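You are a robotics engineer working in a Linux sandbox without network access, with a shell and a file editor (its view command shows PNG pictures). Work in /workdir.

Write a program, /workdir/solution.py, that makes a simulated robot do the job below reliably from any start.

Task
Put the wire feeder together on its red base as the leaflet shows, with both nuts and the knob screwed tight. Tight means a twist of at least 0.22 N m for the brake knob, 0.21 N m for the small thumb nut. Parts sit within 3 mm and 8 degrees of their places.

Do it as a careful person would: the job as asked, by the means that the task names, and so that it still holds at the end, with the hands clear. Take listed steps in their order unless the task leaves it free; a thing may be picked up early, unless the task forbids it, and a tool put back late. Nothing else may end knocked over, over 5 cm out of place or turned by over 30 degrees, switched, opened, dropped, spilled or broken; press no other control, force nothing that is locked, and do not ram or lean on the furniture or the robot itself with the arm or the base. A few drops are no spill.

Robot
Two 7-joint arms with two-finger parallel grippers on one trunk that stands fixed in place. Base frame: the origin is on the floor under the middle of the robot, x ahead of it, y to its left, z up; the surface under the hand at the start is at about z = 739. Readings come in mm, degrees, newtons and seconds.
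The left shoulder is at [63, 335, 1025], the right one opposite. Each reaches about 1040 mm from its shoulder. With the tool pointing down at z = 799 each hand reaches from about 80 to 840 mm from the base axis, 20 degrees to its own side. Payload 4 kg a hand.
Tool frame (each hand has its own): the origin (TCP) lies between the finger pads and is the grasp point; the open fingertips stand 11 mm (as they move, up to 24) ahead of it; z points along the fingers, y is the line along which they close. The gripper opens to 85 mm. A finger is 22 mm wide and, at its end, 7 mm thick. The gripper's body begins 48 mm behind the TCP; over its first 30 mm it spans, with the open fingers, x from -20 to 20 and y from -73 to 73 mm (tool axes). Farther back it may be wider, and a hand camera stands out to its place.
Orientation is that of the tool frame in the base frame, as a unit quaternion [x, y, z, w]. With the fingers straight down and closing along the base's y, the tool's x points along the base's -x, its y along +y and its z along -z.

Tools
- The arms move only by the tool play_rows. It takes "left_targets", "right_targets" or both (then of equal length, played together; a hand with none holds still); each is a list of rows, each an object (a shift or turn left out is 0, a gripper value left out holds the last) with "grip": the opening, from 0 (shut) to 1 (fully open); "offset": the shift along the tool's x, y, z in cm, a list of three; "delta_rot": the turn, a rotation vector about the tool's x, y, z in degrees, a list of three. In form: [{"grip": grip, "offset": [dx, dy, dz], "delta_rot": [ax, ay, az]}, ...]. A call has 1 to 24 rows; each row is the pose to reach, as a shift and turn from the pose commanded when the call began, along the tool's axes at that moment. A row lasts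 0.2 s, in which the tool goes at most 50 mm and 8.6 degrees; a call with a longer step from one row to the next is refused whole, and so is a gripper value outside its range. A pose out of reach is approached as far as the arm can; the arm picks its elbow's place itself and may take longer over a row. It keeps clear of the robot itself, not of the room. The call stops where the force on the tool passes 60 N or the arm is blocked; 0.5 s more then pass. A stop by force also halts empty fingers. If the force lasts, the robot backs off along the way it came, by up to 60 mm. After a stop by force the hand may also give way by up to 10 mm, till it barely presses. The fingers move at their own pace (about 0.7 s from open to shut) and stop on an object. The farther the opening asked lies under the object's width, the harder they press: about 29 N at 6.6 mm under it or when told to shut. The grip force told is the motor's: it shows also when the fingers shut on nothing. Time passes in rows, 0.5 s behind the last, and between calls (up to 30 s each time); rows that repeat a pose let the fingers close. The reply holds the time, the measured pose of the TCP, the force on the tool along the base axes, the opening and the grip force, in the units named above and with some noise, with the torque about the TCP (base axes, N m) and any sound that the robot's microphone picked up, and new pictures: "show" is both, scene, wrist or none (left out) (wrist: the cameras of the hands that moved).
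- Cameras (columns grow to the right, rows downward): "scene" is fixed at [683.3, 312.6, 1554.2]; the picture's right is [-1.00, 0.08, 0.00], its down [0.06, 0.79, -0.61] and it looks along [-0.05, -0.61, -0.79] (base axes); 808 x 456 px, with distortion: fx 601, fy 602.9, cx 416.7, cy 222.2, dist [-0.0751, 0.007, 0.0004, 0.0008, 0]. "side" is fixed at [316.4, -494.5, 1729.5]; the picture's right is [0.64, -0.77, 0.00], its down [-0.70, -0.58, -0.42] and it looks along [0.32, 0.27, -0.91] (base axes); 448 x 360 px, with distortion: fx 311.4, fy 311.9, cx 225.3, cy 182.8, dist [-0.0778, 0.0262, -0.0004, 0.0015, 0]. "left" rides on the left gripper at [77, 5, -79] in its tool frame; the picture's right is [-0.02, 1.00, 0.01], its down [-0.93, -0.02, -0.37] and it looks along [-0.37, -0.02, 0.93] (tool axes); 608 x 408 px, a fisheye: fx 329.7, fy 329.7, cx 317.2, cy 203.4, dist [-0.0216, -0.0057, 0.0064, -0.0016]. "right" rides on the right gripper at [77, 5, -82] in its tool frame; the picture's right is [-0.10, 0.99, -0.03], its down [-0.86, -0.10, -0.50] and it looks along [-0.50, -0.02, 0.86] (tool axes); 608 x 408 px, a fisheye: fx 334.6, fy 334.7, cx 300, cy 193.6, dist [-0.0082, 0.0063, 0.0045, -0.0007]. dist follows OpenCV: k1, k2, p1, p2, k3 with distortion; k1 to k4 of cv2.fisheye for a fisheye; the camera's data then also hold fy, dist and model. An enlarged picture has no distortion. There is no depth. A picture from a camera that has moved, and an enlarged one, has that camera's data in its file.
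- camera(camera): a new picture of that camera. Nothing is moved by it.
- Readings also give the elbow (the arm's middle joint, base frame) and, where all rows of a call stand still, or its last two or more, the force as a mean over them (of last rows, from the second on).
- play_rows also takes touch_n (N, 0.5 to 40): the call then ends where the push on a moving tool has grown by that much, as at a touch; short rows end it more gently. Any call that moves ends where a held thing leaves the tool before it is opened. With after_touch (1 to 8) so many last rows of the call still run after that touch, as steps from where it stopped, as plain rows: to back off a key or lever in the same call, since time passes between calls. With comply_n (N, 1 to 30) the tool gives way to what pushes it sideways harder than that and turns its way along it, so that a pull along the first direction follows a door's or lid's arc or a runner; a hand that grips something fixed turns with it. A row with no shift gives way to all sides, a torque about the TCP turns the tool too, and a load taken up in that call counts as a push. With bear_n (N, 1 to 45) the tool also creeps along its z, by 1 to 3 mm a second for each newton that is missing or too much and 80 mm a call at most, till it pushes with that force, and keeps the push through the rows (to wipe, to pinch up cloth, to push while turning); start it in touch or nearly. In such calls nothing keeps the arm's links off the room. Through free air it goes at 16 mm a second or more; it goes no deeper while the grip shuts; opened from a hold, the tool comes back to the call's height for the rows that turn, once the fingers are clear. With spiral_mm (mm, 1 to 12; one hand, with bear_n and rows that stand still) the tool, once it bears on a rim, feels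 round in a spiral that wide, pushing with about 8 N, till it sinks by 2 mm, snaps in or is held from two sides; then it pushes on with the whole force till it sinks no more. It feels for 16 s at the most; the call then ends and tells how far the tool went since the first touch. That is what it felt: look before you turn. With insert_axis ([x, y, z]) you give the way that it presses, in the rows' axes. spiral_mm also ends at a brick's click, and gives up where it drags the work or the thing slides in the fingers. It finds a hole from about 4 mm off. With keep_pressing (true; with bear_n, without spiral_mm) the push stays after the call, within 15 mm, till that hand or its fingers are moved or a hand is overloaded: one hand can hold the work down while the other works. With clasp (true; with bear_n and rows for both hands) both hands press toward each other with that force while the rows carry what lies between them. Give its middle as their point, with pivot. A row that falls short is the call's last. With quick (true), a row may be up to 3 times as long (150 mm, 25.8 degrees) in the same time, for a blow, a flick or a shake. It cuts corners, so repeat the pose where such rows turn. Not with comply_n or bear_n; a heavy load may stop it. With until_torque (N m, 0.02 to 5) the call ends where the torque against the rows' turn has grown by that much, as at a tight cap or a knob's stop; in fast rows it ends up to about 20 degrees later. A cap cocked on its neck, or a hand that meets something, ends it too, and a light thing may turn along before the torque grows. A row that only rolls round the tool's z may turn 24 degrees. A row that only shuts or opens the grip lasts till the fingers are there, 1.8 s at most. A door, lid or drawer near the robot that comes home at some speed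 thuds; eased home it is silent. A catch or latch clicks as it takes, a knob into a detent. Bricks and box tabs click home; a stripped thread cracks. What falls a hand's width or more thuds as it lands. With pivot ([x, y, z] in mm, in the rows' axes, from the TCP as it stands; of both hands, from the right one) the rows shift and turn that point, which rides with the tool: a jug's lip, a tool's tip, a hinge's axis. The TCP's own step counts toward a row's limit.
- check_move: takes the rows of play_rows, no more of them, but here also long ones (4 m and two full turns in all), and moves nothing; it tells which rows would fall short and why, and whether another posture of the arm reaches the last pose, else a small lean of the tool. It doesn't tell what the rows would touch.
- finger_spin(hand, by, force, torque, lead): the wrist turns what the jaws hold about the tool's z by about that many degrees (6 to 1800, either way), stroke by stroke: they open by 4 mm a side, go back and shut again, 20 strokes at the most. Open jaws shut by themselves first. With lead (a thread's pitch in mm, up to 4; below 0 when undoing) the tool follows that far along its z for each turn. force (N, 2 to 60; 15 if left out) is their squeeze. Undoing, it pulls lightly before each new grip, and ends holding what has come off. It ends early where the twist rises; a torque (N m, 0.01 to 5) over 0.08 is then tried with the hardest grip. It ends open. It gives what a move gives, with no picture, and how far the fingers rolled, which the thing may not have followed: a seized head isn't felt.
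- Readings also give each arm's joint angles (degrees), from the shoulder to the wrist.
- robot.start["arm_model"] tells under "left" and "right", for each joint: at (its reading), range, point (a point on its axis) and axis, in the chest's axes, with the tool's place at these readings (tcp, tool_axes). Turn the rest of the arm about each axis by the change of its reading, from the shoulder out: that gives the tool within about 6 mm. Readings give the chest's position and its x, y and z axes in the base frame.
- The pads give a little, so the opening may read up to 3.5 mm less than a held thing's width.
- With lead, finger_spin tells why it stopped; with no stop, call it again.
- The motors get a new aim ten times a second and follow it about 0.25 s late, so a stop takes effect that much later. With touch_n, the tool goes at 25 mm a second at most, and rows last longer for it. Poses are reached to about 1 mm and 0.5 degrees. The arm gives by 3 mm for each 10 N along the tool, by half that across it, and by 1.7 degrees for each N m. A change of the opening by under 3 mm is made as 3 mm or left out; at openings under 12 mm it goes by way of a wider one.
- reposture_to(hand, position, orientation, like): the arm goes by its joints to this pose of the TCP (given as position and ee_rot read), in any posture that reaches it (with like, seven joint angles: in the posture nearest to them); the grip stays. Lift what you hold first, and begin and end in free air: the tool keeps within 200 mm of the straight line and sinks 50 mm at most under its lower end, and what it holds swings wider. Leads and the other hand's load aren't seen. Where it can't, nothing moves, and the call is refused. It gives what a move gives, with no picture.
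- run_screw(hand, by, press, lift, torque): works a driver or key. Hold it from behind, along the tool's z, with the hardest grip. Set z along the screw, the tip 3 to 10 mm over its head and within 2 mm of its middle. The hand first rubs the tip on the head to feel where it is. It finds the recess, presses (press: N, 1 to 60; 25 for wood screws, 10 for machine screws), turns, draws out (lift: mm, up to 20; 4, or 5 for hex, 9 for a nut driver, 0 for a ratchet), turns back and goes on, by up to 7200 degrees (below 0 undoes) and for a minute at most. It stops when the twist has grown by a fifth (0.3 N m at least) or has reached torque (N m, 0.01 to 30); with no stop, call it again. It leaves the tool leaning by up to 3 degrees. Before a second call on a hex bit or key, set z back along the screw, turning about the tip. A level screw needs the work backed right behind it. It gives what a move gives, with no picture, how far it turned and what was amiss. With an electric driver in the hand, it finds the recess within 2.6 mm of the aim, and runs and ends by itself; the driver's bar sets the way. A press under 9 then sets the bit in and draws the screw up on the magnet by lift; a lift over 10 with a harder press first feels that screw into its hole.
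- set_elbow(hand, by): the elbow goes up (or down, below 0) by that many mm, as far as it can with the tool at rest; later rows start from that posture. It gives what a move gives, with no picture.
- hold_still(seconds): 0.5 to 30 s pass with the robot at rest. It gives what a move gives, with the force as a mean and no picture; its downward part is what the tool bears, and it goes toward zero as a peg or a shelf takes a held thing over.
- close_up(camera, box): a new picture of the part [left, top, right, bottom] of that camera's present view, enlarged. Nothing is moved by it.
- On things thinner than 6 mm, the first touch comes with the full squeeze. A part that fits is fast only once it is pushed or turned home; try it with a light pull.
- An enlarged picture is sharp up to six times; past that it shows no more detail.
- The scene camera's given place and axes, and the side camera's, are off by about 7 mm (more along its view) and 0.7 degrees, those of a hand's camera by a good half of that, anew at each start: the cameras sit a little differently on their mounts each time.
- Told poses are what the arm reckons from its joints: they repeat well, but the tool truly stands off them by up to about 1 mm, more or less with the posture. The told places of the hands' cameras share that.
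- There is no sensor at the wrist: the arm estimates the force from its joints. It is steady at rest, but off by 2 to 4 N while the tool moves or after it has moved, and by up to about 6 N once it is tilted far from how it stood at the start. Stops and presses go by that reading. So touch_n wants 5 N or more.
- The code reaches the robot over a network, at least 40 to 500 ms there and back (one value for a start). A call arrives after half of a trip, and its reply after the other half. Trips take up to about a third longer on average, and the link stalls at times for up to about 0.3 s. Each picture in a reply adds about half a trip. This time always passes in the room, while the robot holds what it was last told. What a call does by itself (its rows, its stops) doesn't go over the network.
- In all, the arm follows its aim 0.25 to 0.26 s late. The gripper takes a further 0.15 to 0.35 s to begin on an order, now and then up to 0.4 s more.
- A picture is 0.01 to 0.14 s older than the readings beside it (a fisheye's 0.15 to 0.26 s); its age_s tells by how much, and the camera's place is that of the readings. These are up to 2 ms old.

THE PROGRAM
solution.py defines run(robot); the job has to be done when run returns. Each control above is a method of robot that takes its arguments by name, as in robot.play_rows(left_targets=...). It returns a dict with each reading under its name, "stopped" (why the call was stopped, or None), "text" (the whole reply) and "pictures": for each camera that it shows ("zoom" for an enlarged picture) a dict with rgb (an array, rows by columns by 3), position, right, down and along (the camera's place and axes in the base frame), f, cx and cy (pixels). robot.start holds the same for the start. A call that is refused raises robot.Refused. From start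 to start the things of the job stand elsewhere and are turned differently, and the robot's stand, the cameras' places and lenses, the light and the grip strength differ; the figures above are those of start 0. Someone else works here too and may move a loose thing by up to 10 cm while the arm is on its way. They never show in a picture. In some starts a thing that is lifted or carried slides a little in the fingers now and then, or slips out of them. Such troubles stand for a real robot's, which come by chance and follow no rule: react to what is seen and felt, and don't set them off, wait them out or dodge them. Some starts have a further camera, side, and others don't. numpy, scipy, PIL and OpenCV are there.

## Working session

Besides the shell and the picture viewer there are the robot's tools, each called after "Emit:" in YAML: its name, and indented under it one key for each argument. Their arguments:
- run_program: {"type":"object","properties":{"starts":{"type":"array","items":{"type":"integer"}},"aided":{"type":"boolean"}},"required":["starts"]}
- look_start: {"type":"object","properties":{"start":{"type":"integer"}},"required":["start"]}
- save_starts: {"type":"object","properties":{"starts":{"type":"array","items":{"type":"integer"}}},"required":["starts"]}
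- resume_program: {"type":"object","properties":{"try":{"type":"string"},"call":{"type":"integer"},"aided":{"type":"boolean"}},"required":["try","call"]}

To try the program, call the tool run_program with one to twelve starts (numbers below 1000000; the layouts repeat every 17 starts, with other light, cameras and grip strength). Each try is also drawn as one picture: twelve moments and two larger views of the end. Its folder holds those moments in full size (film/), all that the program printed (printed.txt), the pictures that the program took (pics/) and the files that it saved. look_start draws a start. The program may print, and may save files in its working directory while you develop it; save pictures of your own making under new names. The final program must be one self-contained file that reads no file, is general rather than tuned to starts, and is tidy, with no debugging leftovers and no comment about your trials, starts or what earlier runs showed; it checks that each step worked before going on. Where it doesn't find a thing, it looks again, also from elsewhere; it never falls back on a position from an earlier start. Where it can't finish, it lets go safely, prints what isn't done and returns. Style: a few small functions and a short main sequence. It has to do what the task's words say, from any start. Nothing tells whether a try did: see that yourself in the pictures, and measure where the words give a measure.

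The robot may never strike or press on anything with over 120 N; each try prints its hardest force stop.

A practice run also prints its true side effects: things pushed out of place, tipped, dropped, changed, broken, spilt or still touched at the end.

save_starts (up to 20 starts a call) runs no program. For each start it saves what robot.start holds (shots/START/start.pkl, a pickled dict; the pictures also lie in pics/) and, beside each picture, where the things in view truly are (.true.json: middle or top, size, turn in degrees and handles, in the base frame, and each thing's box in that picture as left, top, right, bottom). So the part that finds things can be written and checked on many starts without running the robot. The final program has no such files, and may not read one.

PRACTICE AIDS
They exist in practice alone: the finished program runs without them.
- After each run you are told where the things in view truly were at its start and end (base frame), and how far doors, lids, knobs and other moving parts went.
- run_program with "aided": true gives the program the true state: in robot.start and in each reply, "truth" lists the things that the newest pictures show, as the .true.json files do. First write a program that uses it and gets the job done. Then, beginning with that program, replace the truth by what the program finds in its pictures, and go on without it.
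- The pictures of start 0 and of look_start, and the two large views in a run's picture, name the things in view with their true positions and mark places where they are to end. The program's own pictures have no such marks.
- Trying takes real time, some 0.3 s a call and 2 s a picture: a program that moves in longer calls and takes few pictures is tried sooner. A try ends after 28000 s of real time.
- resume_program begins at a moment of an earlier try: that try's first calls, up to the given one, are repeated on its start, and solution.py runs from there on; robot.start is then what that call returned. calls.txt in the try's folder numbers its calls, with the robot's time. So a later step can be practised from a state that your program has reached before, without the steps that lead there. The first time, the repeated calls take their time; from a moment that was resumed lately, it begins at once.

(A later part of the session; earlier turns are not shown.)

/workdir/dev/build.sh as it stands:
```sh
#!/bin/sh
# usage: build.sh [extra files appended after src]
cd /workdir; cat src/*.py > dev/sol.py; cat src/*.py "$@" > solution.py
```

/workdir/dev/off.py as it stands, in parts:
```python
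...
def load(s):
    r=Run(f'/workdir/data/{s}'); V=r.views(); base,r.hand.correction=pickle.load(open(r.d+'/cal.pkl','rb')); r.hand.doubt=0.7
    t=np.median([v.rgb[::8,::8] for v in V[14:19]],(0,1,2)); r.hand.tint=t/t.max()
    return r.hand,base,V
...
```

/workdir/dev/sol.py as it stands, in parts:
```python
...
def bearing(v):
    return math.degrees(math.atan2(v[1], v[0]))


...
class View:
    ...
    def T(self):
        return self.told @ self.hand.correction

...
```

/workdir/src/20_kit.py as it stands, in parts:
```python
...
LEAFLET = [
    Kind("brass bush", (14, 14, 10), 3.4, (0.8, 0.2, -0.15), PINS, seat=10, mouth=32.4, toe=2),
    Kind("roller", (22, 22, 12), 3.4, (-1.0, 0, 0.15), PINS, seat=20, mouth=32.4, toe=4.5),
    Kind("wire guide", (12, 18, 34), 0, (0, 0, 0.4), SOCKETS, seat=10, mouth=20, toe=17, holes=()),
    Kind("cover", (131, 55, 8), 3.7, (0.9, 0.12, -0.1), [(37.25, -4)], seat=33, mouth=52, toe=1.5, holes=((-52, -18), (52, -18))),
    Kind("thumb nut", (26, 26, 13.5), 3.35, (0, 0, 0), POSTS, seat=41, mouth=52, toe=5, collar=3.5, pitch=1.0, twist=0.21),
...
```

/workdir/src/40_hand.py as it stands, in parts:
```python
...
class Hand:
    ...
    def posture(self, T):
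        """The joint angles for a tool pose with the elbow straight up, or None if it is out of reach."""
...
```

```bash
cd /workdir && cat src/90_planning.py src/92_handling.py src/99_main.py; cat dev/off.py dev/t_plan.py dev/both.sh dev/t_why.py
```

```text
# ---------------------------------------------------------------- choosing a grip

HOVER = 50.0
TILTS = (0, 10, -10, 20, -20, 28, 35, -35, 42, 48, -42, 55, 60, 64)


@dataclass
class Hold:
    """A way to take a part. `load` is the part in the tool's frame once the fingers are shut."""
    T: np.ndarray
    tilt: float
    opening: float
    width: float
    load: Part

    def tool(self, part_pose):
        return part_pose @ inv(self.load.T)


def tool_on(part, heading, tilt, width, height):
    """The tool's pose with the fingertips across the part's middle at this height, their corners off the ground."""
    aside = np.sign(tilt) * max(0, 11 - (height - 1.5) / max(abs(math.sin(math.radians(tilt))), 1e-6))
    middle = (*part.T[:2, 3], part.points[:, 2].min() + height)
    return tool_pose(middle, heading, tilt) @ pose((aside, 0, -fingertip(width)))


def room_at(hand, obstacles, T, opening):
    """The free space for the hand as it comes straight down to T."""
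    ends = T, lifted(T, HOVER)
    if any(hand.posture(end) is None for end in ends):
        return -math.inf
    return min(obstacles.room(end, hand_points(round(opening))) for end in ends)


def holds(hand, obstacles, part, tilts, makeshift=False):
    """The ways to grip a part, the best first. A makeshift grip may be high up, or turn the part as it shuts."""
    kind, tall, found = part.kind, np.ptp(part.points[:, 2]), []
    heights = [tall / 2] if part.way_up < 1 else {max(kind.toe, 3), max(kind.toe, tall - 7, 3)} if makeshift else [kind.toe]
    if kind.round and part.way_up:
        headings, skews = hand.outward(part.T[:, 3]) + np.arange(-135, 136, 7.5), [0]
    else:
        headings = bearing(part.T[:, 0 if part.way_up else 2]) + np.arange(0, 360, 90 if part.way_up else 180)
        skews = (0, -8, 8, -16, 16, -24, 24) if makeshift else [0]
    for heading, skew in itertools.product(headings, skews):
        squared = Part(kind, nudged(part.T, turn=(0, 0, skew)))
        frame = inv(tool_pose(part.T[:3, 3], heading + skew))
        before, width = moved(frame, part.points), np.ptp(moved(frame, squared.points)[:, 1])
        across = np.ptp(before[abs(before[:, 0]) < 14, 1])
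        if across + 8 > FULLY_OPEN or (skew and obstacles.distances(squared.points, 30).min() < 5):
            continue
        for tilt, height, play in itertools.product(tilts, heights, (min(14, FULLY_OPEN - across), 8)):
            T = tool_on(part, heading + skew, tilt, width, height)
            room = room_at(hand, obstacles, T, across + play)
            if room >= SCANT:
                flaws = abs(tilt) / 15 + abs(skew) / 8 + height / 8 + abs(hand.posture(T)[6]) / 60
                found.append((room + play / 2.5 - flaws, Hold(T, tilt, across + play, width, Part(kind, inv(T) @ squared.T))))
    return [hold for _, hold in sorted(found, key=lambda item: -item[0])]


def over_base(bench, kind):
    """How far over its seat a part clears everything on the base."""
    return (82 - kind.seat) * bench.scale


def seating(bench, hold, seat):
    """Of the turns in which the part fits its seat, the best for the hand; None if it can manage none."""
    hand, kind, obstacles, found = bench.hand, hold.load.kind, bench.obstacles(), []
    turns = (0,) if kind.holes else (0, 180)
    if kind.round:
        turns = bearing(bench.base[:, 0]) - bearing(hold.tool(bench.base @ seat)[:, 0]) + np.arange(0, 360, 15)
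    for turn in turns:
        T = hold.tool(bench.base @ seat @ pose(turn=(0, 0, turn)))
        if hand.posture(T) is not None and hand.posture(lifted(T, over_base(bench, kind))) is not None:
            room, roll = obstacles.room(T, hand_points(round(hold.width + 4))), hand.posture(T)[6]
            found.append((-abs(roll - STROKE / 3) if kind.pitch else min(room, 6) - abs(roll) / 120, turn))
    return seat @ pose(turn=(0, 0, max(found)[1])) if found else None


def direct_hold(bench, obstacles, part, seat):
    upright = holds(bench.hand, obstacles, part, [0]) if part.way_up == 1 else []
    return next((hold for hold in upright[:8] if seating(bench, hold, seat) is not None), None)


def free_spots(bench, obstacles):
    """A few roomy places on the table, well within reach."""
    spots = block(np.arange(max(bench.front, 400), 750, 10), np.arange(-650, 200, 10), [bench.table + 10])
    spots = spots[abs(norm(spots[:, :2] - bench.hand.shoulder[:2], axis=1) - 560) < 120]
    spots = spots[(abs(moved(inv(bench.base), spots)[:, :2]) > PLATE[-1, :2]).any(1)]
    room = obstacles.distances(spots, 150)
    for _ in range(6):
        best = spots[room.argmax()]
        room[norm(spots - best, axis=1) < 60] = -math.inf
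        yield best[:2]


def set_downs(bench, obstacles, hold, tilt):
    """Poses in which a held part can be set down with the tool at this tilt."""
    shape = np.concatenate([hold.load.points, finger_blocks(hold.width)[0] + (0, 0, 1)])
    for spot, turn in itertools.product(free_spots(bench, obstacles), (0, -40, 40, -80, 80, -120, 120)):
        T = tool_pose((0, 0, 0), bench.hand.outward(spot) + turn, tilt)
        T = nudged(T, (*(spot - (T @ hold.load.T)[:2, 3]), bench.table + 0.3 - moved(T, shape)[:, 2].min()))
        placed = Part(hold.load.kind, T @ hold.load.T)
        if min(room_at(bench.hand, obstacles, T, hold.opening), obstacles.distances(placed.points, 30).min()) > 8:
            yield placed


def turn_over(bench, obstacles, part):
    """A hold, and a pose to set the part down in, that turn it a quarter toward upright; None if there are none."""
    for hold in holds(bench.hand, obstacles, part, (55, 48, -35, -42) if part.way_up < 1 else ()):
        tilt = hold.tilt - math.copysign(90, hold.tilt)
        if round((tool_pose((0, 0, 0), 0, tilt) @ hold.load.T)[2, 2]) > part.way_up:
            for placed in set_downs(bench, obstacles, hold, tilt):
                return hold, placed
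    return None


def next_move(bench, part, seat):
    """How to take the part, and where to set it down for a better grip (None if it can go straight to its seat)."""
    obstacles = bench.obstacles(without=part)
    if hold := direct_hold(bench, obstacles, part, seat):
        return hold, None
    if move := turn_over(bench, obstacles, part):
        return move
    for hold in holds(bench.hand, obstacles, part, TILTS, makeshift=True)[:6]:
        for placed in set_downs(bench, obstacles, hold, hold.tilt):
            if direct_hold(bench, obstacles, placed, seat) or turn_over(bench, obstacles, placed):
                return hold, placed
    bench.empty_places.append(part.T)
    raise Setback(f"the hand cannot get at the {part.kind.name}")


# ---------------------------------------------------------------- handling the parts

STROKE = 180


def check_grip(bench):
    hold = bench.hold
    if abs(bench.hand.width - hold.width) > 4:
        bench.hold = None
        raise Setback(f"the {hold.load.kind.name} is not in the fingers")


def check_load(bench):
    """Sees how the part truly lies in the fingers."""
    check_grip(bench)
    load = bench.hold.load
    view = bench.hand.look(moved(bench.hand.aim, load.T[:3, 3]), min(load.kind.half.max() + 16, 70))
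    T, support = fit_outlines([view], load.kind.outlines, lambda x: view.tool @ nudged(load.T, (x[0], x[1], 0)),
                              (3, 0.3), (24, 12, 6))
    load.T = inv(view.tool) @ T


def take(bench, part, hold):
    hand = bench.hand
    hand.glide_to(lifted(hold.T, np.ptp(part.points[:, 2]) + 5), step=5, touch_n=12)
    if not hand.stopped:
        hand.glide_to(hold.T, step=4, rest=1, touch_n=12)
    if apart(hand.T, hold.T) > 2.5:
        raise Setback(f"the fingers met something over the {part.kind.name}")
    hand.grip(0)
    bench.loose.remove(part)
    bench.hold = hold
    check_grip(bench)
    hand.glide_to(lifted(hold.T, HOVER), step=12)
    check_grip(bench)


def let_go(bench, play, rise):
    bench.hand.grip(bench.hold.width + play)
    bench.hold = None
    bench.hand.glide_to(lifted(bench.hand.aim, rise), step=12)


def set_down(bench, placed):
    T = bench.hold.tool(placed.T)
    bench.travel(lifted(T, HOVER))
    check_grip(bench)
    bench.hand.glide_to(lifted(T, 8), step=5, touch_n=12)
    bench.hand.glide_to(T, step=2, rest=1, touch_n=8)
    let_go(bench, 10, HOVER)
    placed.T = lifted(placed.T, bench.table - placed.points[:, 2].min())
    bench.loose.append(placed)


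def fetch(bench, part, seat):
    """Gets the part into the hand so that it can go on its seat, by way of the table if need be."""
    settled = False
    for _ in range(14):
        hold, stopover = next_move(bench, part, seat)
        bench.travel(lifted(hold.T, HOVER), hold.opening)
        if not settled:
            settled = bench.inspect(part)
            continue
        take(bench, part, hold)
        if stopover is None:
            return
        set_down(bench, stopover)
        part, settled = stopover, False
    raise Setback(f"no good grip on the {part.kind.name}")


def hover_over(bench, seat):
    """Brings the held part over its seat, and returns the tool's pose for the seat itself."""
    for _ in range(2):
        place = seating(bench, bench.hold, seat)
        if place is None:
            raise Setback("the seat is out of reach")
        bench.travel(lifted(bench.hold.tool(bench.base @ place), over_base(bench, bench.hold.load.kind)))
        check_grip(bench)
        if bench.check_base(seat):
            check_load(bench)
            return bench.hold.tool(bench.base @ place)
        bench.survey(None)
    raise Setback("the base is not where it was seen")


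def put_on(bench, seat):
    """Lowers the held part on its pin, stud or socket as far as it goes; returns the tool's pose for the seat."""
    hand, kind = bench.hand, bench.hold.load.kind
    entry = (kind.mouth - kind.seat) * bench.scale
    for attempt in range(3):
        T = hover_over(bench, seat)
        hand.glide_to(lifted(T, entry + 4), step=8, rest=2)
        hand.glide_to(lifted(T, entry - 4), step=1.5, rest=1, touch_n=7)
        if attempt and hand.T[2, 3] - T[2, 3] > entry - 2.5:
            hand.feel_for_hole()
        check_grip(bench)
        if hand.T[2, 3] - T[2, 3] <= entry - 2.5:
            hand.glide_to(lifted(hand.aim, T[2, 3] - hand.aim[2, 3]), step=1 if kind.pitch else 3, rest=1, touch_n=7)
            check_grip(bench)
            return lifted(hand.aim, T[2, 3] - hand.aim[2, 3])
        hand.glide_to(lifted(T, over_base(bench, kind)))
    raise Setback(f"the {kind.name} does not go on")


def stroke(hand, width, sink, first):
    """One turn of the wrist with the hardest grip; returns the twist that it meets at the end."""
    back = [] if first else [{"grip": (width + 8) / FULLY_OPEN}] + [
        {"delta_rot": [0, 0, -STROKE * k / 9]} for k in range(1, 10)] + [{"grip": 0, "delta_rot": [0, 0, -STROKE]}]
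    hand.play(back + [{"offset": [0, 0, round(sink * min(k / 9, 1) / 10, 2)],
                       "delta_rot": [0, 0, STROKE * (min(k / 9, 1) - (not first))]} for k in range(1, 12)])
    return hand.twist


def screw_down(bench, T):
    hand, kind = bench.hand, bench.hold.load.kind
    lead = kind.pitch * STROKE / 360
    for number in range(math.ceil((hand.T[2, 3] - T[2, 3]) / lead) + 6):
        stroke(hand, bench.hold.width, np.clip(hand.aim[2, 3] - T[2, 3], 0, lead), number == 0)


def height_over_seat(bench, part):
    """How far over its seat a part that was let go sits; raises a Setback if it is not there."""
    view = bench.hand.look(part.T[:3, 3], part.kind.half.max() + 20)
    T, support = fit_outlines([view], part.kind.outlines, lambda x: lifted(part.T, x[0]), (3,), (16, 10, 6))
    return T[2, 3] - part.T[2, 3]


def fit_part(bench, kind, place):
    if bench.stale:
        bench.survey(kind)
    parts = [part for part in bench.loose if part.kind is kind]
    if not parts:
        raise Setback(f"no {kind.name} is in sight")
    seat = pose((*place, kind.seat + kind.half[2]))
    fetch(bench, min(parts, key=lambda part: norm(part.T[:3, 3] - bench.hand.shoulder)), seat)
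    T = put_on(bench, seat)
    if kind.pitch:
        screw_down(bench, T)
    let_go(bench, 7, over_base(bench, kind))
    height_over_seat(bench, Part(kind, bench.base @ seat))
    bench.fitted.append(Part(kind, seat))


# ---------------------------------------------------------------- the job

def recover(bench):
    """Frees the hand after a setback."""
    bench.stale = True
    if bench.hold:
        set_down(bench, next(set_downs(bench, bench.obstacles(), bench.hold, bench.hold.tilt)))
    elif bench.hand.T[2, 3] < TABLE_GUESS + 100:
        bench.hand.grip(bench.hand.width + 8)
        bench.hand.glide_to(lifted(bench.hand.aim, HOVER))


def run(robot):
    Hand(robot, "left").park()
    bench = Bench(Hand(robot, "right"))
    for kind in LEAFLET:
        for place in kind.places:
            for _ in range(3):
                try:
                    fit_part(bench, kind, place)
                    break
                except Setback as setback:
                    print(f"{kind.name}: {setback}")
                    recover(bench)
            else:
                return
    bench.travel(bench.hand.rest)
import sys,glob,json,pickle,time; sys.path.insert(0,'/workdir/dev')
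from sol import *; from mont import mont; from truth import truth
from PIL import Image
np.set_printoptions(suppress=True,linewidth=220,precision=2)
def pic(f):
    c=json.load(open(f[:-4]+'.json')); c['rgb']=np.array(Image.open(f).convert('RGB')); return c
class Fake:
    def __init__(s,n): s.start=pickle.load(open(f'/workdir/shots/{n}/start.pkl','rb'))
def bgr(a): return np.clip(a,0,255).astype(np.uint8)[...,::-1].copy()
def draw(v,T,solids,im=None,col=(255,255,0)):
    im=bgr(v.rgb*(0.6+0.4*v.clear[...,None])) if im is None else im
    for s in solids:
        for p in v.pixels(moved(T,v.outline(T,s)[0])): cv2.circle(im,(int(p[0]+.5),int(p[1]+.5)),1,col,-1)
    return im
def small(im,k): return cv2.resize(im,None,fx=k,fy=k,interpolation=cv2.INTER_AREA)
class Run:
    def __init__(s,d):
        s.d=d; s.start=pickle.load(open(d+'/start.pkl','rb')); s.hand=Hand(s,'right'); s.files=sorted(glob.glob(d+'/pics/*zoom*.png'))
    def views(s,a=0,b=None): return [View(s.hand,pic(f)) for f in s.files[a:b]]
def rv(T): return Rotation.from_matrix(T[:3,:3]/norm(T[:3,0])).as_rotvec(degrees=True)
def load(s):
    r=Run(f'/workdir/data/{s}'); V=r.views(); base,r.hand.correction=pickle.load(open(r.d+'/cal.pkl','rb')); r.hand.doubt=0.7
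    t=np.median([v.rgb[::8,::8] for v in V[14:19]],(0,1,2)); r.hand.tint=t/t.max()
    return r.hand,base,V
import sol,os
def bench_of(s,fresh=False):
    hand,base,V=load(s); b=Bench(hand); f=f'/workdir/data/bench{s}.pkl'
    if fresh or not os.path.exists(f):
        sol.scan_table=lambda *a:V[:14]; sol.find_base=lambda *a:0; sol.calibrate=lambda *a:base
        hand.park=lambda:0; hand.grip=lambda w:0
        b.survey(LEAFLET[0]); d=dict(b.__dict__); d.pop('hand'); d['loose']=[(LEAFLET.index(p.kind),p.T) for p in b.loose]; pickle.dump(d,open(f,'wb'))
    b.__dict__.update(pickle.load(open(f,'rb'))); b.loose=[Part(LEAFLET[i],T) for i,T in b.loose]
    return b
import sys; sys.path.insert(0,'/workdir/dev')
from off import *
cv2.setNumThreads(1)
ALL=pickle.load(open('/workdir/data/all.pkl','rb'))
def tilt_of(T): return round(math.degrees(math.asin(T[2,0])))
for s in map(int,sys.argv[2:]):
    t=time.process_time(); b=bench_of(s,sys.argv[1]=='f'); h=b.hand; out=[f'{time.process_time()-t:.0f}s']; t=time.process_time()
    def sw(T): h.aim=h.T=T; h.joints=h.posture(T); sw.n+=1
    h.swing_to=sw; h.grip=lambda w:setattr(h,'width',w); sw.n=0; sw(h.rest)
    for k in LEAFLET:
        P=[p for p in b.loose if p.kind is k]
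        if len(P)!=len(k.places) or any(norm(ALL[s][k.name]-p.T[:2,3],axis=1).min()>4 for p in P): out.append(f'WRONG {k.name} {[p.T[:2,3] for p in P]}')
        for place in k.places:
            seat=pose((*place,k.seat+k.half[2])); p=min([p for p in b.loose if p.kind is k],key=lambda p:norm(p.T[:2,3]-h.shoulder[:2]))
            try:
                while 1:
                    hold,placed=next_move(b,p,seat); T=hold.T; b.hold=None; b.travel(lifted(T,HOVER),hold.opening); room=b.obstacles(p).room(T,hand_points(round(hold.opening)))
                    if abs(hold.tilt)>40 or room<9 or hold.opening-hold.width<10: out.append(f'{k.name[-5:]}({p.T[0,3]:.0f},{p.T[1,3]:.0f})t{tilt_of(T)} r{room:.0f}'+(' SLIDE' if hold.width==0 else ' narrow' if hold.opening-hold.width<10 else ''))
                    b.loose.remove(p); h.width=hold.width; b.hold=hold
                    if not placed: break
                    b.travel(lifted(hold.tool(placed.T),HOVER)); p=placed; b.loose.append(p)
                st=seating(b,hold,seat); b.travel(lifted(hold.tool(b.base@st),over_base(b,k)))
            except Setback as e:
                out.append(f'FAIL {k.name}({p.T[0,3]:.0f},{p.T[1,3]:.0f}) {str(e)[:16]}')
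                if p in b.loose: b.loose.remove(p)
            b.fitted.append(Part(k,seat))
    print(s,sw.n,f'{time.process_time()-t:.0f}s',' | '.join(out),flush=True)
#!/bin/sh
export OMP_NUM_THREADS=1 OPENBLAS_NUM_THREADS=1
(python3 "$@" 0 1 2 3 4 5 6 7 & python3 "$@" 8 9 10 11 12 13 14 15 16; wait) 2>&1 | sort -n -s -k1,1
import sys; sys.path.insert(0,'/workdir/dev')
from off import *
for s,x,y in eval(sys.argv[1]):
    b=bench_of(s); h=b.hand; p=min(b.loose,key=lambda p:norm(p.T[:2,3]-(x,y))); k=p.kind
    b.loose=[q for q in b.loose if LEAFLET.index(q.kind)>LEAFLET.index(k)]; ob=b.obstacles(); res=[]
    for tilt in TILTS+(60,65):
        hs=h.outward(p.T[:,3])+np.arange(-135,136,15) if k.round else bearing(p.T[:,0])+np.arange(0,360,90)
        for hd in hs:
            w=np.ptp(p.points@tool_pose((0,0,0),hd)[:3,1])
            if w>75: continue
            T=tool_on(p,hd,tilt,w,max(k.toe,3*(tilt!=0)))
            if h.posture(T) is None: continue
            S=hand_points(round(w+8)); P=moved(T,S); m=0.07*np.clip(10-S[:,2],0,250); d=ob.distances(P,40); i=(d-m).argmin(); j=(P[:,2]-.6*m).argmin()
            res.append(((d-m)[i],f't{tilt} h{wrapped(hd):.0f} room {(d-m)[i]:.0f} dist {d[i]:.0f} tool{S[i].round()} at{(P[i]-(0,0,b.table)).round()} floor {P[j,2]-b.table:.0f}/{.6*m[j]:.0f} hov {h.posture(lifted(T,50)) is not None}'))
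    print(s,k.name,p.T[:2,3].round(),'out',round(h.outward(p.T[:,3])),'walls',(b.walls@(*p.T[:2,3],1)).round())
    for r in sorted(res)[::-1][:2]: print('    ',r[1])
```

```bash
cd /workdir && cat > dev/dbg.py <<'EOF'


# ================= DEBUG WRAPPERS (development only)
import time as _time, traceback as _tb, pickle as _pk
np.set_printoptions(suppress=True, linewidth=220, precision=2)
_S = {"n": 0, "t": 0, "log": None, "truth": None, "sup": None}
def _log(*a):
    if _S["log"] is None: _S["log"] = open("log.txt", "w")
    print(f"[{_S['n']:4d} {_S['t']:6.0f}]", *a, file=_S["log"], flush=True)
def _rv(T): return Rotation.from_matrix(T[:3, :3] / norm(T[:3, 0])).as_rotvec(degrees=True)
class _Robot:
    def __init__(s, r): s._r = r; s.start = r.start; s.Refused = r.Refused
    def __getattr__(s, name):
        f = getattr(s._r, name)
        def g(**k):
            try: rep = f(**k)
            except s.Refused as e:
                _log("REFUSED", name, str(e)[:300]); raise
            _S["n"] += 1; _S["t"] = rep.get("time", _S["t"]); _S["rep"] = rep
            if rep.get("truth"): _S["truth"] = rep["truth"]
            if rep.get("stopped"): _log("   stop:", name, str(rep["stopped"])[:160], np.array(rep["right_position"]), np.array(rep["right_wrist_force"]))
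            for line in rep["text"].splitlines():
                if "sound" in line.lower() or "heard" in line.lower(): _log("   SOUND", line[:160])
            b = _S.get("bench")
            if b is not None and hasattr(b, "walls") and "right_elbow" in rep:
                d = b.walls[0] @ (*rep["right_elbow"][:2], 1)
                if d < _S.get("elbow", 110) - 5: _S["elbow"] = d; _log("   ELBOW near wall", round(d), rep["right_elbow"], rep["right_joint angles"])
            return rep
        return g
def _wrap(owner, name, after=None, before=None):
    f = owner[name] if isinstance(owner, dict) else getattr(owner, name)
    def g(*a, **k):
        pre = before(*a, **k) if before else None
        r = f(*a, **k)
        if after: after(r, pre, *a, **k)
        return r
    owner.__setitem__(name, g) if isinstance(owner, dict) else setattr(owner, name, g)
_G = globals()
_wrap(_G, "fit_outlines", lambda r, p, *a, **k: _S.__setitem__("sup", r[1]))
_wrap(Bench, "__init__", lambda r, p, b, *a: _S.__setitem__("bench", b))
_wrap(Bench, "survey", lambda r, p, b, *a: _log("survey base", b.base[:3, 3], round(bearing(b.base[:, 0]), 2), round(b.scale, 4), "parts",
      " ".join(f"{q.kind.name.split()[-1]}({q.T[0,3]:.0f},{q.T[1,3]:.0f}){'' if q.way_up == 1 else '!'}" for q in sorted(b.loose, key=lambda q: LEAFLET.index(q.kind)))))
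_wrap(Bench, "inspect", lambda r, p, b, q: _log("  inspect", q.T[:3, 3], "moved", (q.T - p)[:3, 3], "up", q.way_up, "sup", _S["sup"], r), lambda b, q: q.T.copy())
_wrap(Bench, "check_base", lambda r, p, b, *a: _log("  base d", (b.base - p)[:2, 3], round(bearing(b.base[:, 0]) - bearing(p[:, 0]), 2), "sup", _S["sup"], r), lambda b, *a: b.base.copy())
_wrap(_G, "check_load", lambda r, p, b: _log("  load d", (b.hold.load.T - p)[:3, 3], _rv(b.hold.load.T @ inv(p)), "sup", _S["sup"], "w", round(b.hand.width - b.hold.width, 1), r), lambda b: b.hold.load.T.copy())
_wrap(_G, "take", None, lambda b, q, h: _log("  take tilt", h.tilt, "open", round(h.opening - h.width, 1), "q", b.hand.posture(h.T).round()))
_wrap(_G, "set_down", None, lambda b, q: _log("  set_down", q.T[:3, 3], q.way_up))
_wrap(_G, "put_on", lambda r, p, b, *a: _log("  put_on: over seat", round(b.hand.T[2, 3] - r[2, 3], 2)))
_wrap(_G, "stroke", lambda r, p, h, *a: _log("    stroke", r, "z", round(h.T[2, 3], 1), "F", _S["rep"]["right_wrist_force"], "w", h.width, "q", h.joints))
_wrap(_G, "height_over_seat", lambda r, p, *a: _log("  height", np.round(r, 2), "sup", _S["sup"]))
_wrap(_G, "fit_part", None, lambda b, k, pl: _log(k.name.upper(), pl))
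_wrap(_G, "recover", None, lambda *a: _log("SETBACK", _tb.format_exc().splitlines()[-1]))
_run = run
def run(robot):
    t0 = _time.process_time()
    _pk.dump(robot.start, open("start.pkl", "wb"))
    try: _run(_Robot(robot))
    except Exception: _log("CRASH", _tb.format_exc()); print(_tb.format_exc()[-900:])
    b = _S.get("bench")
    if b is not None and b.base is not None: _pk.dump((b.base, b.hand.correction), open("cal.pkl", "wb"))
    _log("END cpu", round(_time.process_time() - t0), "fitted", len(b.fitted) if b else None)
    print("fitted", len(b.fitted), "calls", _S["n"], "time", _S["t"])
EOF
dev/build.sh dev/dbg.py && python3 -c "import solution"
```

```text
(no output)
```

Emit:
run_program:
  starts: [0]

```text
start 0: the program ran to its end; ended at 944 s after 495 calls; force stops 0; side effects: none; picture: runs/016_start0/film.png
truly, at the start (base frame, mm): feeder base middle [590.0, -281.0, 776.0], turned -102.0 degrees; cork brake ring middle [347.0, -423.0, 744.0], turned 24.0 degrees; feed spool middle [472.0, -200.0, 754.0], turned 144.0 degrees; wide pressure ring middle [725.0, -140.0, 744.0], turned -93.0 degrees; brass bush middle [898.0, -39.0, 744.0], turned 69.0 degrees; grooved roller middle [709.0, -262.0, 745.0], turned -45.0 degrees; brass bush middle [601.0, -31.0, 744.0], turned 10.0 degrees; grooved roller middle [727.0, -512.0, 745.0], turned 156.0 degrees; brass bush middle [640.0, -75.0, 744.0], turned 81.0 degrees; grooved roller middle [633.0, -592.0, 745.0], turned 120.0 degrees; brass bush middle [473.0, -509.0, 744.0], turned -50.0 degrees; grooved roller middle [602.0, -559.0, 745.0], turned -139.0 degrees; brass bush middle [838.0, -50.0, 744.0], turned -97.0 degrees; grooved roller middle [498.0,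 -540.0, 745.0], turned 80.0 degrees; wire guide middle [725.0, -18.0, 756.0], turned 47.0 degrees; wire guide middle [720.0, -185.0, 756.0], turned -156.0 degrees
truly, at the end (base frame, mm): feeder base middle [590.0, -281.0, 776.0], turned -102.0 degrees; cork brake ring middle [347.0, -423.0, 744.0], turned 24.0 degrees; feed spool middle [472.0, -200.0, 754.0], turned 144.0 degrees; wide pressure ring middle [725.0, -140.0, 744.0], turned -93.0 degrees; brass bush middle [898.0, -39.0, 744.0], turned 69.0 degrees; grooved roller middle [709.0, -262.0, 745.0], turned -45.0 degrees; brass bush middle [575.0, -296.0, 754.0], turned 6.0 degrees; grooved roller middle [727.0, -512.0, 745.0], turned 156.0 degrees; brass bush middle [593.0, -320.0, 754.0], turned 33.0 degrees; grooved roller middle [633.0, -592.0, 745.0], turned 120.0 degrees; brass bush middle [602.0, -280.0, 754.0], turned -126.0 degrees; grooved roller middle [602.0, -559.0, 745.0], turned -139.0 degrees; brass bush middle [838.0, -50.0, 744.0], turned -97.0 degrees; grooved roller middle [498.0, -540.0, 745.0], turned 80.0 degrees; wire guide middle [725.0, -18.0, 756.0], turned 47.0 degrees; wire guide middle [720.0, -185.0, 756.0], turned -156.0 degrees
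brass bush: the brass bush is not in the fingers
brass bush: no good grip on the brass bush
brass bush: no good grip on the brass bush
brass bush: no good grip on the brass bush
fitted 3 calls 495 time 944.0
```

```bash
cd /workdir && cut -c1-330 runs/016_start0/log.txt | head -90
```

```text
[   1      8] BRASS BUSH (-2.75, 11.5)
[  60    114] survey base [ 589.68 -280.37  739.28] -102.31 1.0074 parts bush(838,-50) bush(473,-509) bush(898,-39) bush(601,-31) bush(640,-74) roller(633,-591) roller(727,-511) roller(710,-262) roller(498,-539) roller(602,-559) guide(720,-184) guide(725,-18) cover(734,-347) nut(598,-459) nut(715,-624) ring(347,-423) spool(472,-
[  64    139]   inspect [ 475.46 -509.69  746.33] moved [ 2.46 -0.69  2.01] up 0 sup [0.59] False
[  68    147]   inspect [ 473.28 -509.17  744.32] moved [-2.18  0.53 -2.01] up 1 sup [0.89 0.94] False
[  72    154]   inspect [ 473.3  -509.32  746.33] moved [ 0.02 -0.16  2.01] up 0 sup [0.71] False
[  75    158]   inspect [ 474.28 -510.36  746.33] moved [ 0.98 -1.03  0.  ] up 0 sup [0.64] True
[  77    163]   take tilt 0 open 16.9 q [-24.  41.   0. 105.   0.  34.  22.]
[  81    170]   set_down [473.28  70.   746.63] 0
[  92    190]   inspect [472.09  71.23 744.32] moved [-1.19  1.23 -2.01] up 1 sup [0.91 1.  ] False
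[  95    196]   inspect [472.6   70.75 744.32] moved [ 0.51 -0.47  0.  ] up 1 sup [1.   0.85] True
[  95    196]   take tilt 0 open 14.0 q [44. 53.  0. 77.  0. 50. -0.]
[ 104    209]   base d [0.09 0.27] 0.01 sup [0.92 0.31 0.45 1.   0.8 ] True
[ 106    211]   load d [-0.33  0.03  0.  ] [ 0.  0. -0.] sup [1. 1.] w -0.1 None
[ 109    218]   put_on: over seat 0.37
[ 113    223]   height 0.04 sup [0.85 0.59]
[ 113    223] BRASS BUSH (17.25, -11.5)
[ 119    230]   inspect [601.13 -30.75 744.32] moved [0.13 0.25 0.  ] up 1 sup [0.96 0.76] True
[ 119    230]   take tilt 0 open 14.0 q [29. 58.  0. 66.  0. 57. -0.]
[ 122    236] SETBACK <run_path>.Setback: the brass bush is not in the fingers
[ 124    238] BRASS BUSH (17.25, -11.5)
[ 168    297] survey base [ 589.75 -280.51  739.28] -102.35 1.0074 parts bush(838,-50) bush(898,-39) bush(650,-49) bush(640,-75) roller(633,-591) roller(727,-511) roller(498,-539) roller(602,-559) roller(710,-262) guide(725,-18) guide(720,-184) cover(734,-347) nut(598,-459) nut(715,-624) ring(347,-423) spool(472,-200) ring(725,-
[ 172    323]   inspect [653.5  -49.66 746.33] moved [13.5  25.34  2.01] up 0 sup [0.55] False
[ 175    326]   inspect [640.11 -74.82 744.32] moved [-13.38 -25.16  -2.01] up 1 sup [0.99 0.97] False
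[ 178    330]   inspect [653.43 -49.91 746.33] moved [13.31 24.91  2.01] up 0 sup [0.49] False
[ 181    334]   inspect [639.52 -75.08 744.32] moved [-13.91 -25.17  -2.01] up 1 sup [0.97 0.93] False
[ 184    338]   inspect [653.37 -49.59 746.33] moved [13.85 25.49  2.01] up 0 sup [0.48] False
[ 187    341]   inspect [651.67 -49.14 746.33] moved [-1.7   0.45  0.  ] up 0 sup [0.56] True
[ 188    344]   take tilt 0 open 14.0 q [ 25.  62.   0.  54.   0.  64. -10.]
[ 192    351]   set_down [472.09  10.   746.63] 0
[ 201    366]   inspect [469.07  10.43 744.32] moved [-3.02  0.43 -2.01] up 1 sup [0.84 1.  ] False
[ 204    372]   inspect [469.52  10.06 744.32] moved [ 0.45 -0.37  0.  ] up 1 sup [1.   0.85] True
[ 204    372]   take tilt 0 open 14.0 q [40. 49.  0. 88.  0. 44. -0.]
[ 211    384]   base d [-0.14 -0.27] 0.04 sup [0.98 0.95 0.73 0.83 0.  ] True
[ 213    385]   load d [-0.14  0.01  0.  ] [ 0. -0.  0.] sup [0.99 0.94] w -0.1 None
[ 216    392]   put_on: over seat 0.07
[ 220    397]   height -0.04 sup [0.8  0.74]
[ 220    397] BRASS BUSH (37.25, 11.5)
[ 226    405]   inspect [644.93 -75.1  746.33] moved [ -5.07 -26.1    2.01] up 0 sup [0.65] False
[ 229    409]   inspect [641.51 -74.43 746.33] moved [-3.42  0.67  0.  ] up 0 sup [0.5] True
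[ 230    412]   take tilt 0 open 14.0 q [ 24.  60.   0.  60.   0.  60. -13.]
[ 234    419]   set_down [469.07  10.   746.63] 0
[ 243    434]   inspect [467.45  10.23 744.32] moved [-1.63  0.23 -2.01] up 1 sup [1. 1.] False
[ 246    440]   inspect [467.41   9.61 744.32] moved [-0.04 -0.61  0.  ] up 1 sup [1.   0.79] True
[ 246    440]   take tilt 0 open 14.0 q [40. 48.  0. 88.  0. 43. -0.]
[ 253    451]   base d [-0.09  0.54] 0.0 sup [0.91 0.43 0.35 0.71 0.71] True
[ 255    453]   load d [-0.39  0.01  0.  ] [-0.  0.  0.] sup [0.97 0.98] w -0.1 None
[ 258    460]   put_on: over seat -0.13
[ 262    464]   height -0.03 sup [0.86 0.61]
[ 262    464] BRASS BUSH (57.25, -11.5)
[ 266    473]   inspect [837.06 -51.7  746.33] moved [-0.94 -1.7   2.01] up 0 sup [0.49] False
[ 270    481]   inspect [837.85 -49.96 744.32] moved [ 0.79  1.74 -2.01] up 1 sup [1.   0.82] False
[ 274    490]   inspect [837.18 -51.6  746.33] moved [-0.67 -1.63  2.01] up 0 sup [0.55] False
[ 278    498]   inspect [837.87 -49.9  744.32] moved [ 0.69  1.69 -2.01] up 1 sup [1.   0.79] False
[ 282    508]   inspect [837.02 -51.69 746.33] moved [-0.85 -1.78  2.01] up 0 sup [0.58] False
[ 286    515]   inspect [837.84 -50.11 744.32] moved [ 0.82  1.57 -2.01] up 1 sup [1.   0.85] False
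[ 290    525]   inspect [839.76 -52.08 746.33] moved [ 1.92 -1.97  2.01] up 0 sup [0.61] False
[ 294    533]   inspect [837.66 -50.01 744.32] moved [-2.1   2.07 -2.01] up 1 sup [1.   0.68] False
[ 298    542]   inspect [836.99 -51.68 746.33] moved [-0.66 -1.67  2.01] up 0 sup [0.57] False
[ 302    550]   inspect [837.76 -49.97 744.32] moved [ 0.76  1.71 -2.01] up 1 sup [1.   0.79] False
[ 306    560]   inspect [837.07 -51.57 746.33] moved [-0.69 -1.6   2.01] up 0 sup [0.54] False
[ 310    567]   inspect [837.77 -50.04 744.32] moved [ 0.7   1.53 -2.01] up 1 sup [1.   0.79] False
[ 314    577]   inspect [837.23 -51.83 746.33] moved [-0.54 -1.79  2.01] up 0 sup [0.59] False
[ 318    584]   inspect [837.61 -50.29 744.32] moved [ 0.38  1.54 -2.01] up 1 sup [1.   0.74] False
[ 318    584] SETBACK <run_path>.Setback: no good grip on the brass bush
[ 320    588] BRASS BUSH (57.25, -11.5)
[ 361    645] survey base [ 589.73 -280.49  739.28] -102.29 1.0074 parts bush(898,-39) bush(838,-50) roller(727,-511) roller(633,-591) roller(602,-558) roller(498,-539) roller(710,-262) guide(720,-184) guide(725,-18) cover(734,-347) nut(598,-459) nut(715,-623) ring(349,-423) spool(472,-200) ring(725,-140) knob(517,-157)
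[ 365    669]   inspect [837.19 -51.85 746.33] moved [-0.81 -1.85  2.01] up 0 sup [0.61] False
[ 368    676]   inspect [837.64 -49.83 744.32] moved [ 0.45  2.01 -2.01] up 1 sup [1.   0.79] False
[ 371    684]   inspect [837.01 -51.77 746.33] moved [-0.62 -1.94  2.01] up 0 sup [0.59] False
[ 374    690]   inspect [837.65 -50.1  744.32] moved [ 0.64  1.67 -2.01] up 1 sup [1.   0.74] False
[ 377    698]   inspect [837.09 -51.75 746.33] moved [-0.56 -1.65  2.01] up 0 sup [0.57] False
[ 380    704]   inspect [837.7  -50.03 744.32] moved [ 0.6   1.73 -2.01] up 1 sup [1.   0.74] False
[ 383    712]   inspect [836.96 -51.57 746.33] moved [-0.74 -1.54  2.01] up 0 sup [0.58] False
[ 386    718]   inspect [837.79 -50.01 744.32] moved [ 0.83  1.56 -2.01] up 1 sup [1.   0.91] False
[ 389    726]   inspect [837.34 -51.7  746.33] moved [-0.45 -1.69  2.01] up 0 sup [0.53] False
[ 392    733]   inspect [837.52 -50.12 744.32] moved [ 0.18  1.57 -2.01] up 1 sup [1.   0.74] False
[ 395    741]   inspect [837.03 -51.67 746.33] moved [-0.49 -1.54  2.01] up 0 sup [0.61] False
[ 398    747]   inspect [837.74 -49.85 744.32] moved [ 0.71  1.82 -2.01] up 1 sup [1.   0.74] False
[ 401    755]   inspect [837.19 -51.7  746.33] moved [-0.55 -1.85  2.01] up 0 sup [0.57] False
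[ 404    761]   inspect [837.82 -49.98 744.32] moved [ 0.63  1.72 -2.01] up 1 sup [1.   0.79] False
[ 404    761] SETBACK <run_path>.Setback: no good grip on the brass bush
[ 406    764] BRASS BUSH (57.25, -11.5)
[ 450    826] survey base [ 589.77 -280.5   739.28] -102.31 1.0074 parts bush(838,-50) bush(898,-39) roller(633,-591) roller(727,-511) roller(498,-539) roller(602,-558) roller(710,-262) guide(725,-18) guide(720,-184) cover(734,-347) nut(598,-459) nut(715,-623) ring(347,-423) spool(472,-200) ring(725,-140) knob(518,-157)
[ 454    849]   inspect [836.95 -51.55 746.33] moved [-1.05 -1.55  2.01] up 0 sup [0.57] False
[ 457    856]   inspect [837.8  -50.08 744.32] moved [ 0.85  1.47 -2.01] up 1 sup [1.   0.76] False
[ 460    864]   inspect [837.08 -51.61 746.33] moved [-0.72 -1.53  2.01] up 0 sup [0.57] False
[ 463    870]   inspect [837.89 -49.92 744.32] moved [ 0.81  1.68 -2.01] up 1 sup [1.   0.74] False
[ 466    878]   inspect [837.17 -51.71 746.33] moved [-0.72 -1.79  2.01] up 0 sup [0.57] False
[ 469    884]   inspect [837.59 -49.96 744.32] moved [ 0.42  1.75 -2.01] up 1 sup [1.   0.74] False
[ 472    892]   inspect [837.03 -51.48 746.33] moved [-0.56 -1.52  2.01] up 0 sup [0.55] False
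```

```bash
cd /workdir && cat dev/mont.py; ls runs/016_start0 runs/016_start0/pics | head -60; sed -n 60,70p runs/016_start0/calls.txt | cut -c1-200
```

```text
import sys, numpy as np, cv2
def mont(ims,nc):
    h=max(i.shape[0] for i in ims); w=max(i.shape[1] for i in ims)
    nr=(len(ims)+nc-1)//nc
    M=np.zeros((nr*h,nc*w,3),np.uint8)
    for k,i in enumerate(ims): M[k//nc*h:k//nc*h+i.shape[0],k%nc*w:k%nc*w+i.shape[1]]=i
    return M
if __name__=='__main__':
    out,nc,sc=sys.argv[1],int(sys.argv[2]),float(sys.argv[3])
    ims=[]
    for f in sys.argv[4:]:
        i=cv2.imread(f); i=cv2.resize(i,None,fx=sc,fy=sc,interpolation=cv2.INTER_AREA if sc<1 else cv2.INTER_CUBIC)
        cv2.putText(i,f.split('/')[-1][:-4],(2,12),0,0.4,(0,255,255),1); ims.append(i)
    cv2.imwrite(out,mont(ims,nc))
runs/016_start0:
cal.pkl
calls.txt
film
film.png
log.txt
pics
printed.txt
solution.py
start.pkl

runs/016_start0/pics:
000_left.json
000_left.png
000_right.json
000_right.png
000_scene.json
000_scene.png
000_side.json
000_side.png
009_zoom.json
009_zoom.png
012_zoom.json
012_zoom.png
016_zoom.json
016_zoom.png
019_zoom.json
019_zoom.png
023_zoom.json
023_zoom.png
026_zoom.json
026_zoom.png
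031_zoom.json
031_zoom.png
034_zoom.json
034_zoom.png
038_zoom.json
038_zoom.png
042_zoom.json
042_zoom.png
045_zoom.json
045_zoom.png
049_zoom.json
049_zoom.png
052_zoom.json
052_zoom.png
056_zoom.json
056_zoom.png
060_zoom.json
060_zoom.png
064_zoom.json
064_zoom.png
068_zoom.json
068_zoom.png
072_zoom.json
072_zoom.png
075_zoom.json
075_zoom.png
082_zoom.json
082_zoom.png
60 113.8 s close_up
61 130.5 s play_rows
62 137.8 s reposture_to
63 139.0 s hold_still
64 139.2 s close_up
65 141.7 s play_rows
66 145.9 s reposture_to
67 147.1 s hold_still
68 147.2 s close_up
69 149.0 s play_rows
70 153.2 s reposture_to
```

```bash
cd /workdir/runs/016_start0/pics && python3 ../../../dev/mont.py /workdir/view/a.png 4 0.5 064_zoom.png 068_zoom.png 172_zoom.png 266_zoom.png 270_zoom.png 104_zoom.png 106_zoom.png 113_zoom.png
```

```text
[ WARN:0@0.023] global loadsave.cpp:275 findDecoder imread_('172_zoom.png'): can't open/read file: check file path/integrity
Traceback (most recent call last):
  File "/workdir/runs/016_start0/pics/../../../dev/mont.py", line 12, in <module>
    i=cv2.imread(f); i=cv2.resize(i,None,fx=sc,fy=sc,interpolation=cv2.INTER_AREA if sc<1 else cv2.INTER_CUBIC)
                       ~~~~~~~~~~^^^^^^^^^^^^^^^^^^^^^^^^^^^^^^^^^^^^^^^^^^^^^^^^^^^^^^^^^^^^^^^^^^^^^^^^^^^^^^
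cv2.error: OpenCV(4.12.0) /io/opencv/modules/imgproc/src/resize.cpp:4208: error: (-215:Assertion failed) !ssize.empty() in function 'resize'
```

View /workdir/view/a.png

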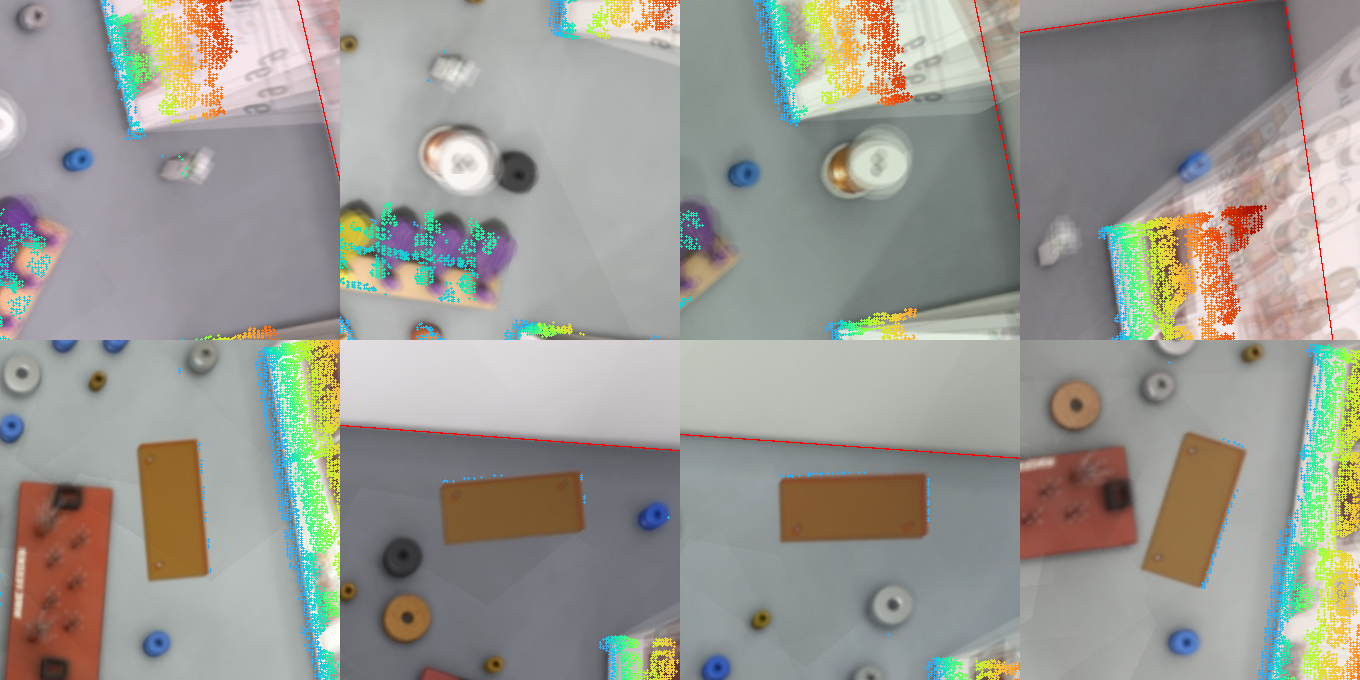

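```bash
cd /workdir/runs/016_start0/pics && ls *zoom.png | tr '\n' ' '; du -sh ..; df -h /workdir | tail -1
```

```text
009_zoom.png 012_zoom.png 016_zoom.png 019_zoom.png 023_zoom.png 026_zoom.png 031_zoom.png 034_zoom.png 038_zoom.png 042_zoom.png 045_zoom.png 049_zoom.png 052_zoom.png 056_zoom.png 060_zoom.png 064_zoom.png 068_zoom.png 072_zoom.png 075_zoom.png 082_zoom.png 087_zoom.png 092_zoom.png 095_zoom.png 115_zoom.png 118_zoom.png 128_zoom.png 131_zoom.png 139_zoom.png 145_zoom.png 157_zoom.png 160_zoom.png 163_zoom.png 166_zoom.png 170_zoom.png 173_zoom.png 176_zoom.png 179_zoom.png 183_zoom.png 186_zoom.png 189_zoom.png 192_zoom.png 195_zoom.png 199_zoom.png 204_zoom.png 207_zoom.png 211_zoom.png 214_zoom.png 217_zoom.png 220_zoom.png 235_zoom.png 239_zoom.png 246_zoom.png 248_zoom.png 256_zoom.png 262_zoom.png 266_zoom.png 281_zoom.png 284_zoom.png 291_zoom.png 293_zoom.png 301_zoom.png 305_zoom.png 309_zoom.png 314_zoom.png 318_zoom.png 322_zoom.png 327_zoom.png 331_zoom.png 335_zoom.png 340_zoom.png 344_zoom.png 348_zoom.png 352_zoom.png 357_zoom.png 361_zoom.png 369_zoom.png 372_zoom.png 375_zoom.png 378_zoom.png 381_zoom.png 384_zoom.png 387_zoom.png 390_zoom.png 393_zoom.png 397_zoom.png 400_zoom.png 403_zoom.png 406_zoom.png 411_zoom.png 414_zoom.png 417_zoom.png 420_zoom.png 423_zoom.png 427_zoom.png 430_zoom.png 433_zoom.png 436_zoom.png 439_zoom.png 442_zoom.png 446_zoom.png 449_zoom.png 452_zoom.png 459_zoom.png 462_zoom.png 466_zoom.png 469_zoom.png 472_zoom.png 475_zoom.png 478_zoom.png 481_zoom.png 484_zoom.png 487_zoom.png 490_zoom.png 493_zoom.png 496_zoom.png 499_zoom.png 504_zoom.png 507_zoom.png 510_zoom.png 513_zoom.png 516_zoom.png 519_zoom.png 523_zoom.png 526_zoom.png 529_zoom.png 532_zoom.png 535_zoom.png 538_zoom.png 541_zoom.png 545_zoom.png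 60M	..
/dev/vda        252G  2.0G   80G   3% /
```

```bash
cd /workdir/runs/016_start0/pics && python3 ../../../dev/mont.py /workdir/view/a.png 4 0.5 064_zoom.png 068_zoom.png 199_zoom.png 305_zoom.png 309_zoom.png 115_zoom.png 118_zoom.png 128_zoom.png 131_zoom.png 139_zoom.png 145_zoom.png 301_zoom.png
```

```text
(no output)
```

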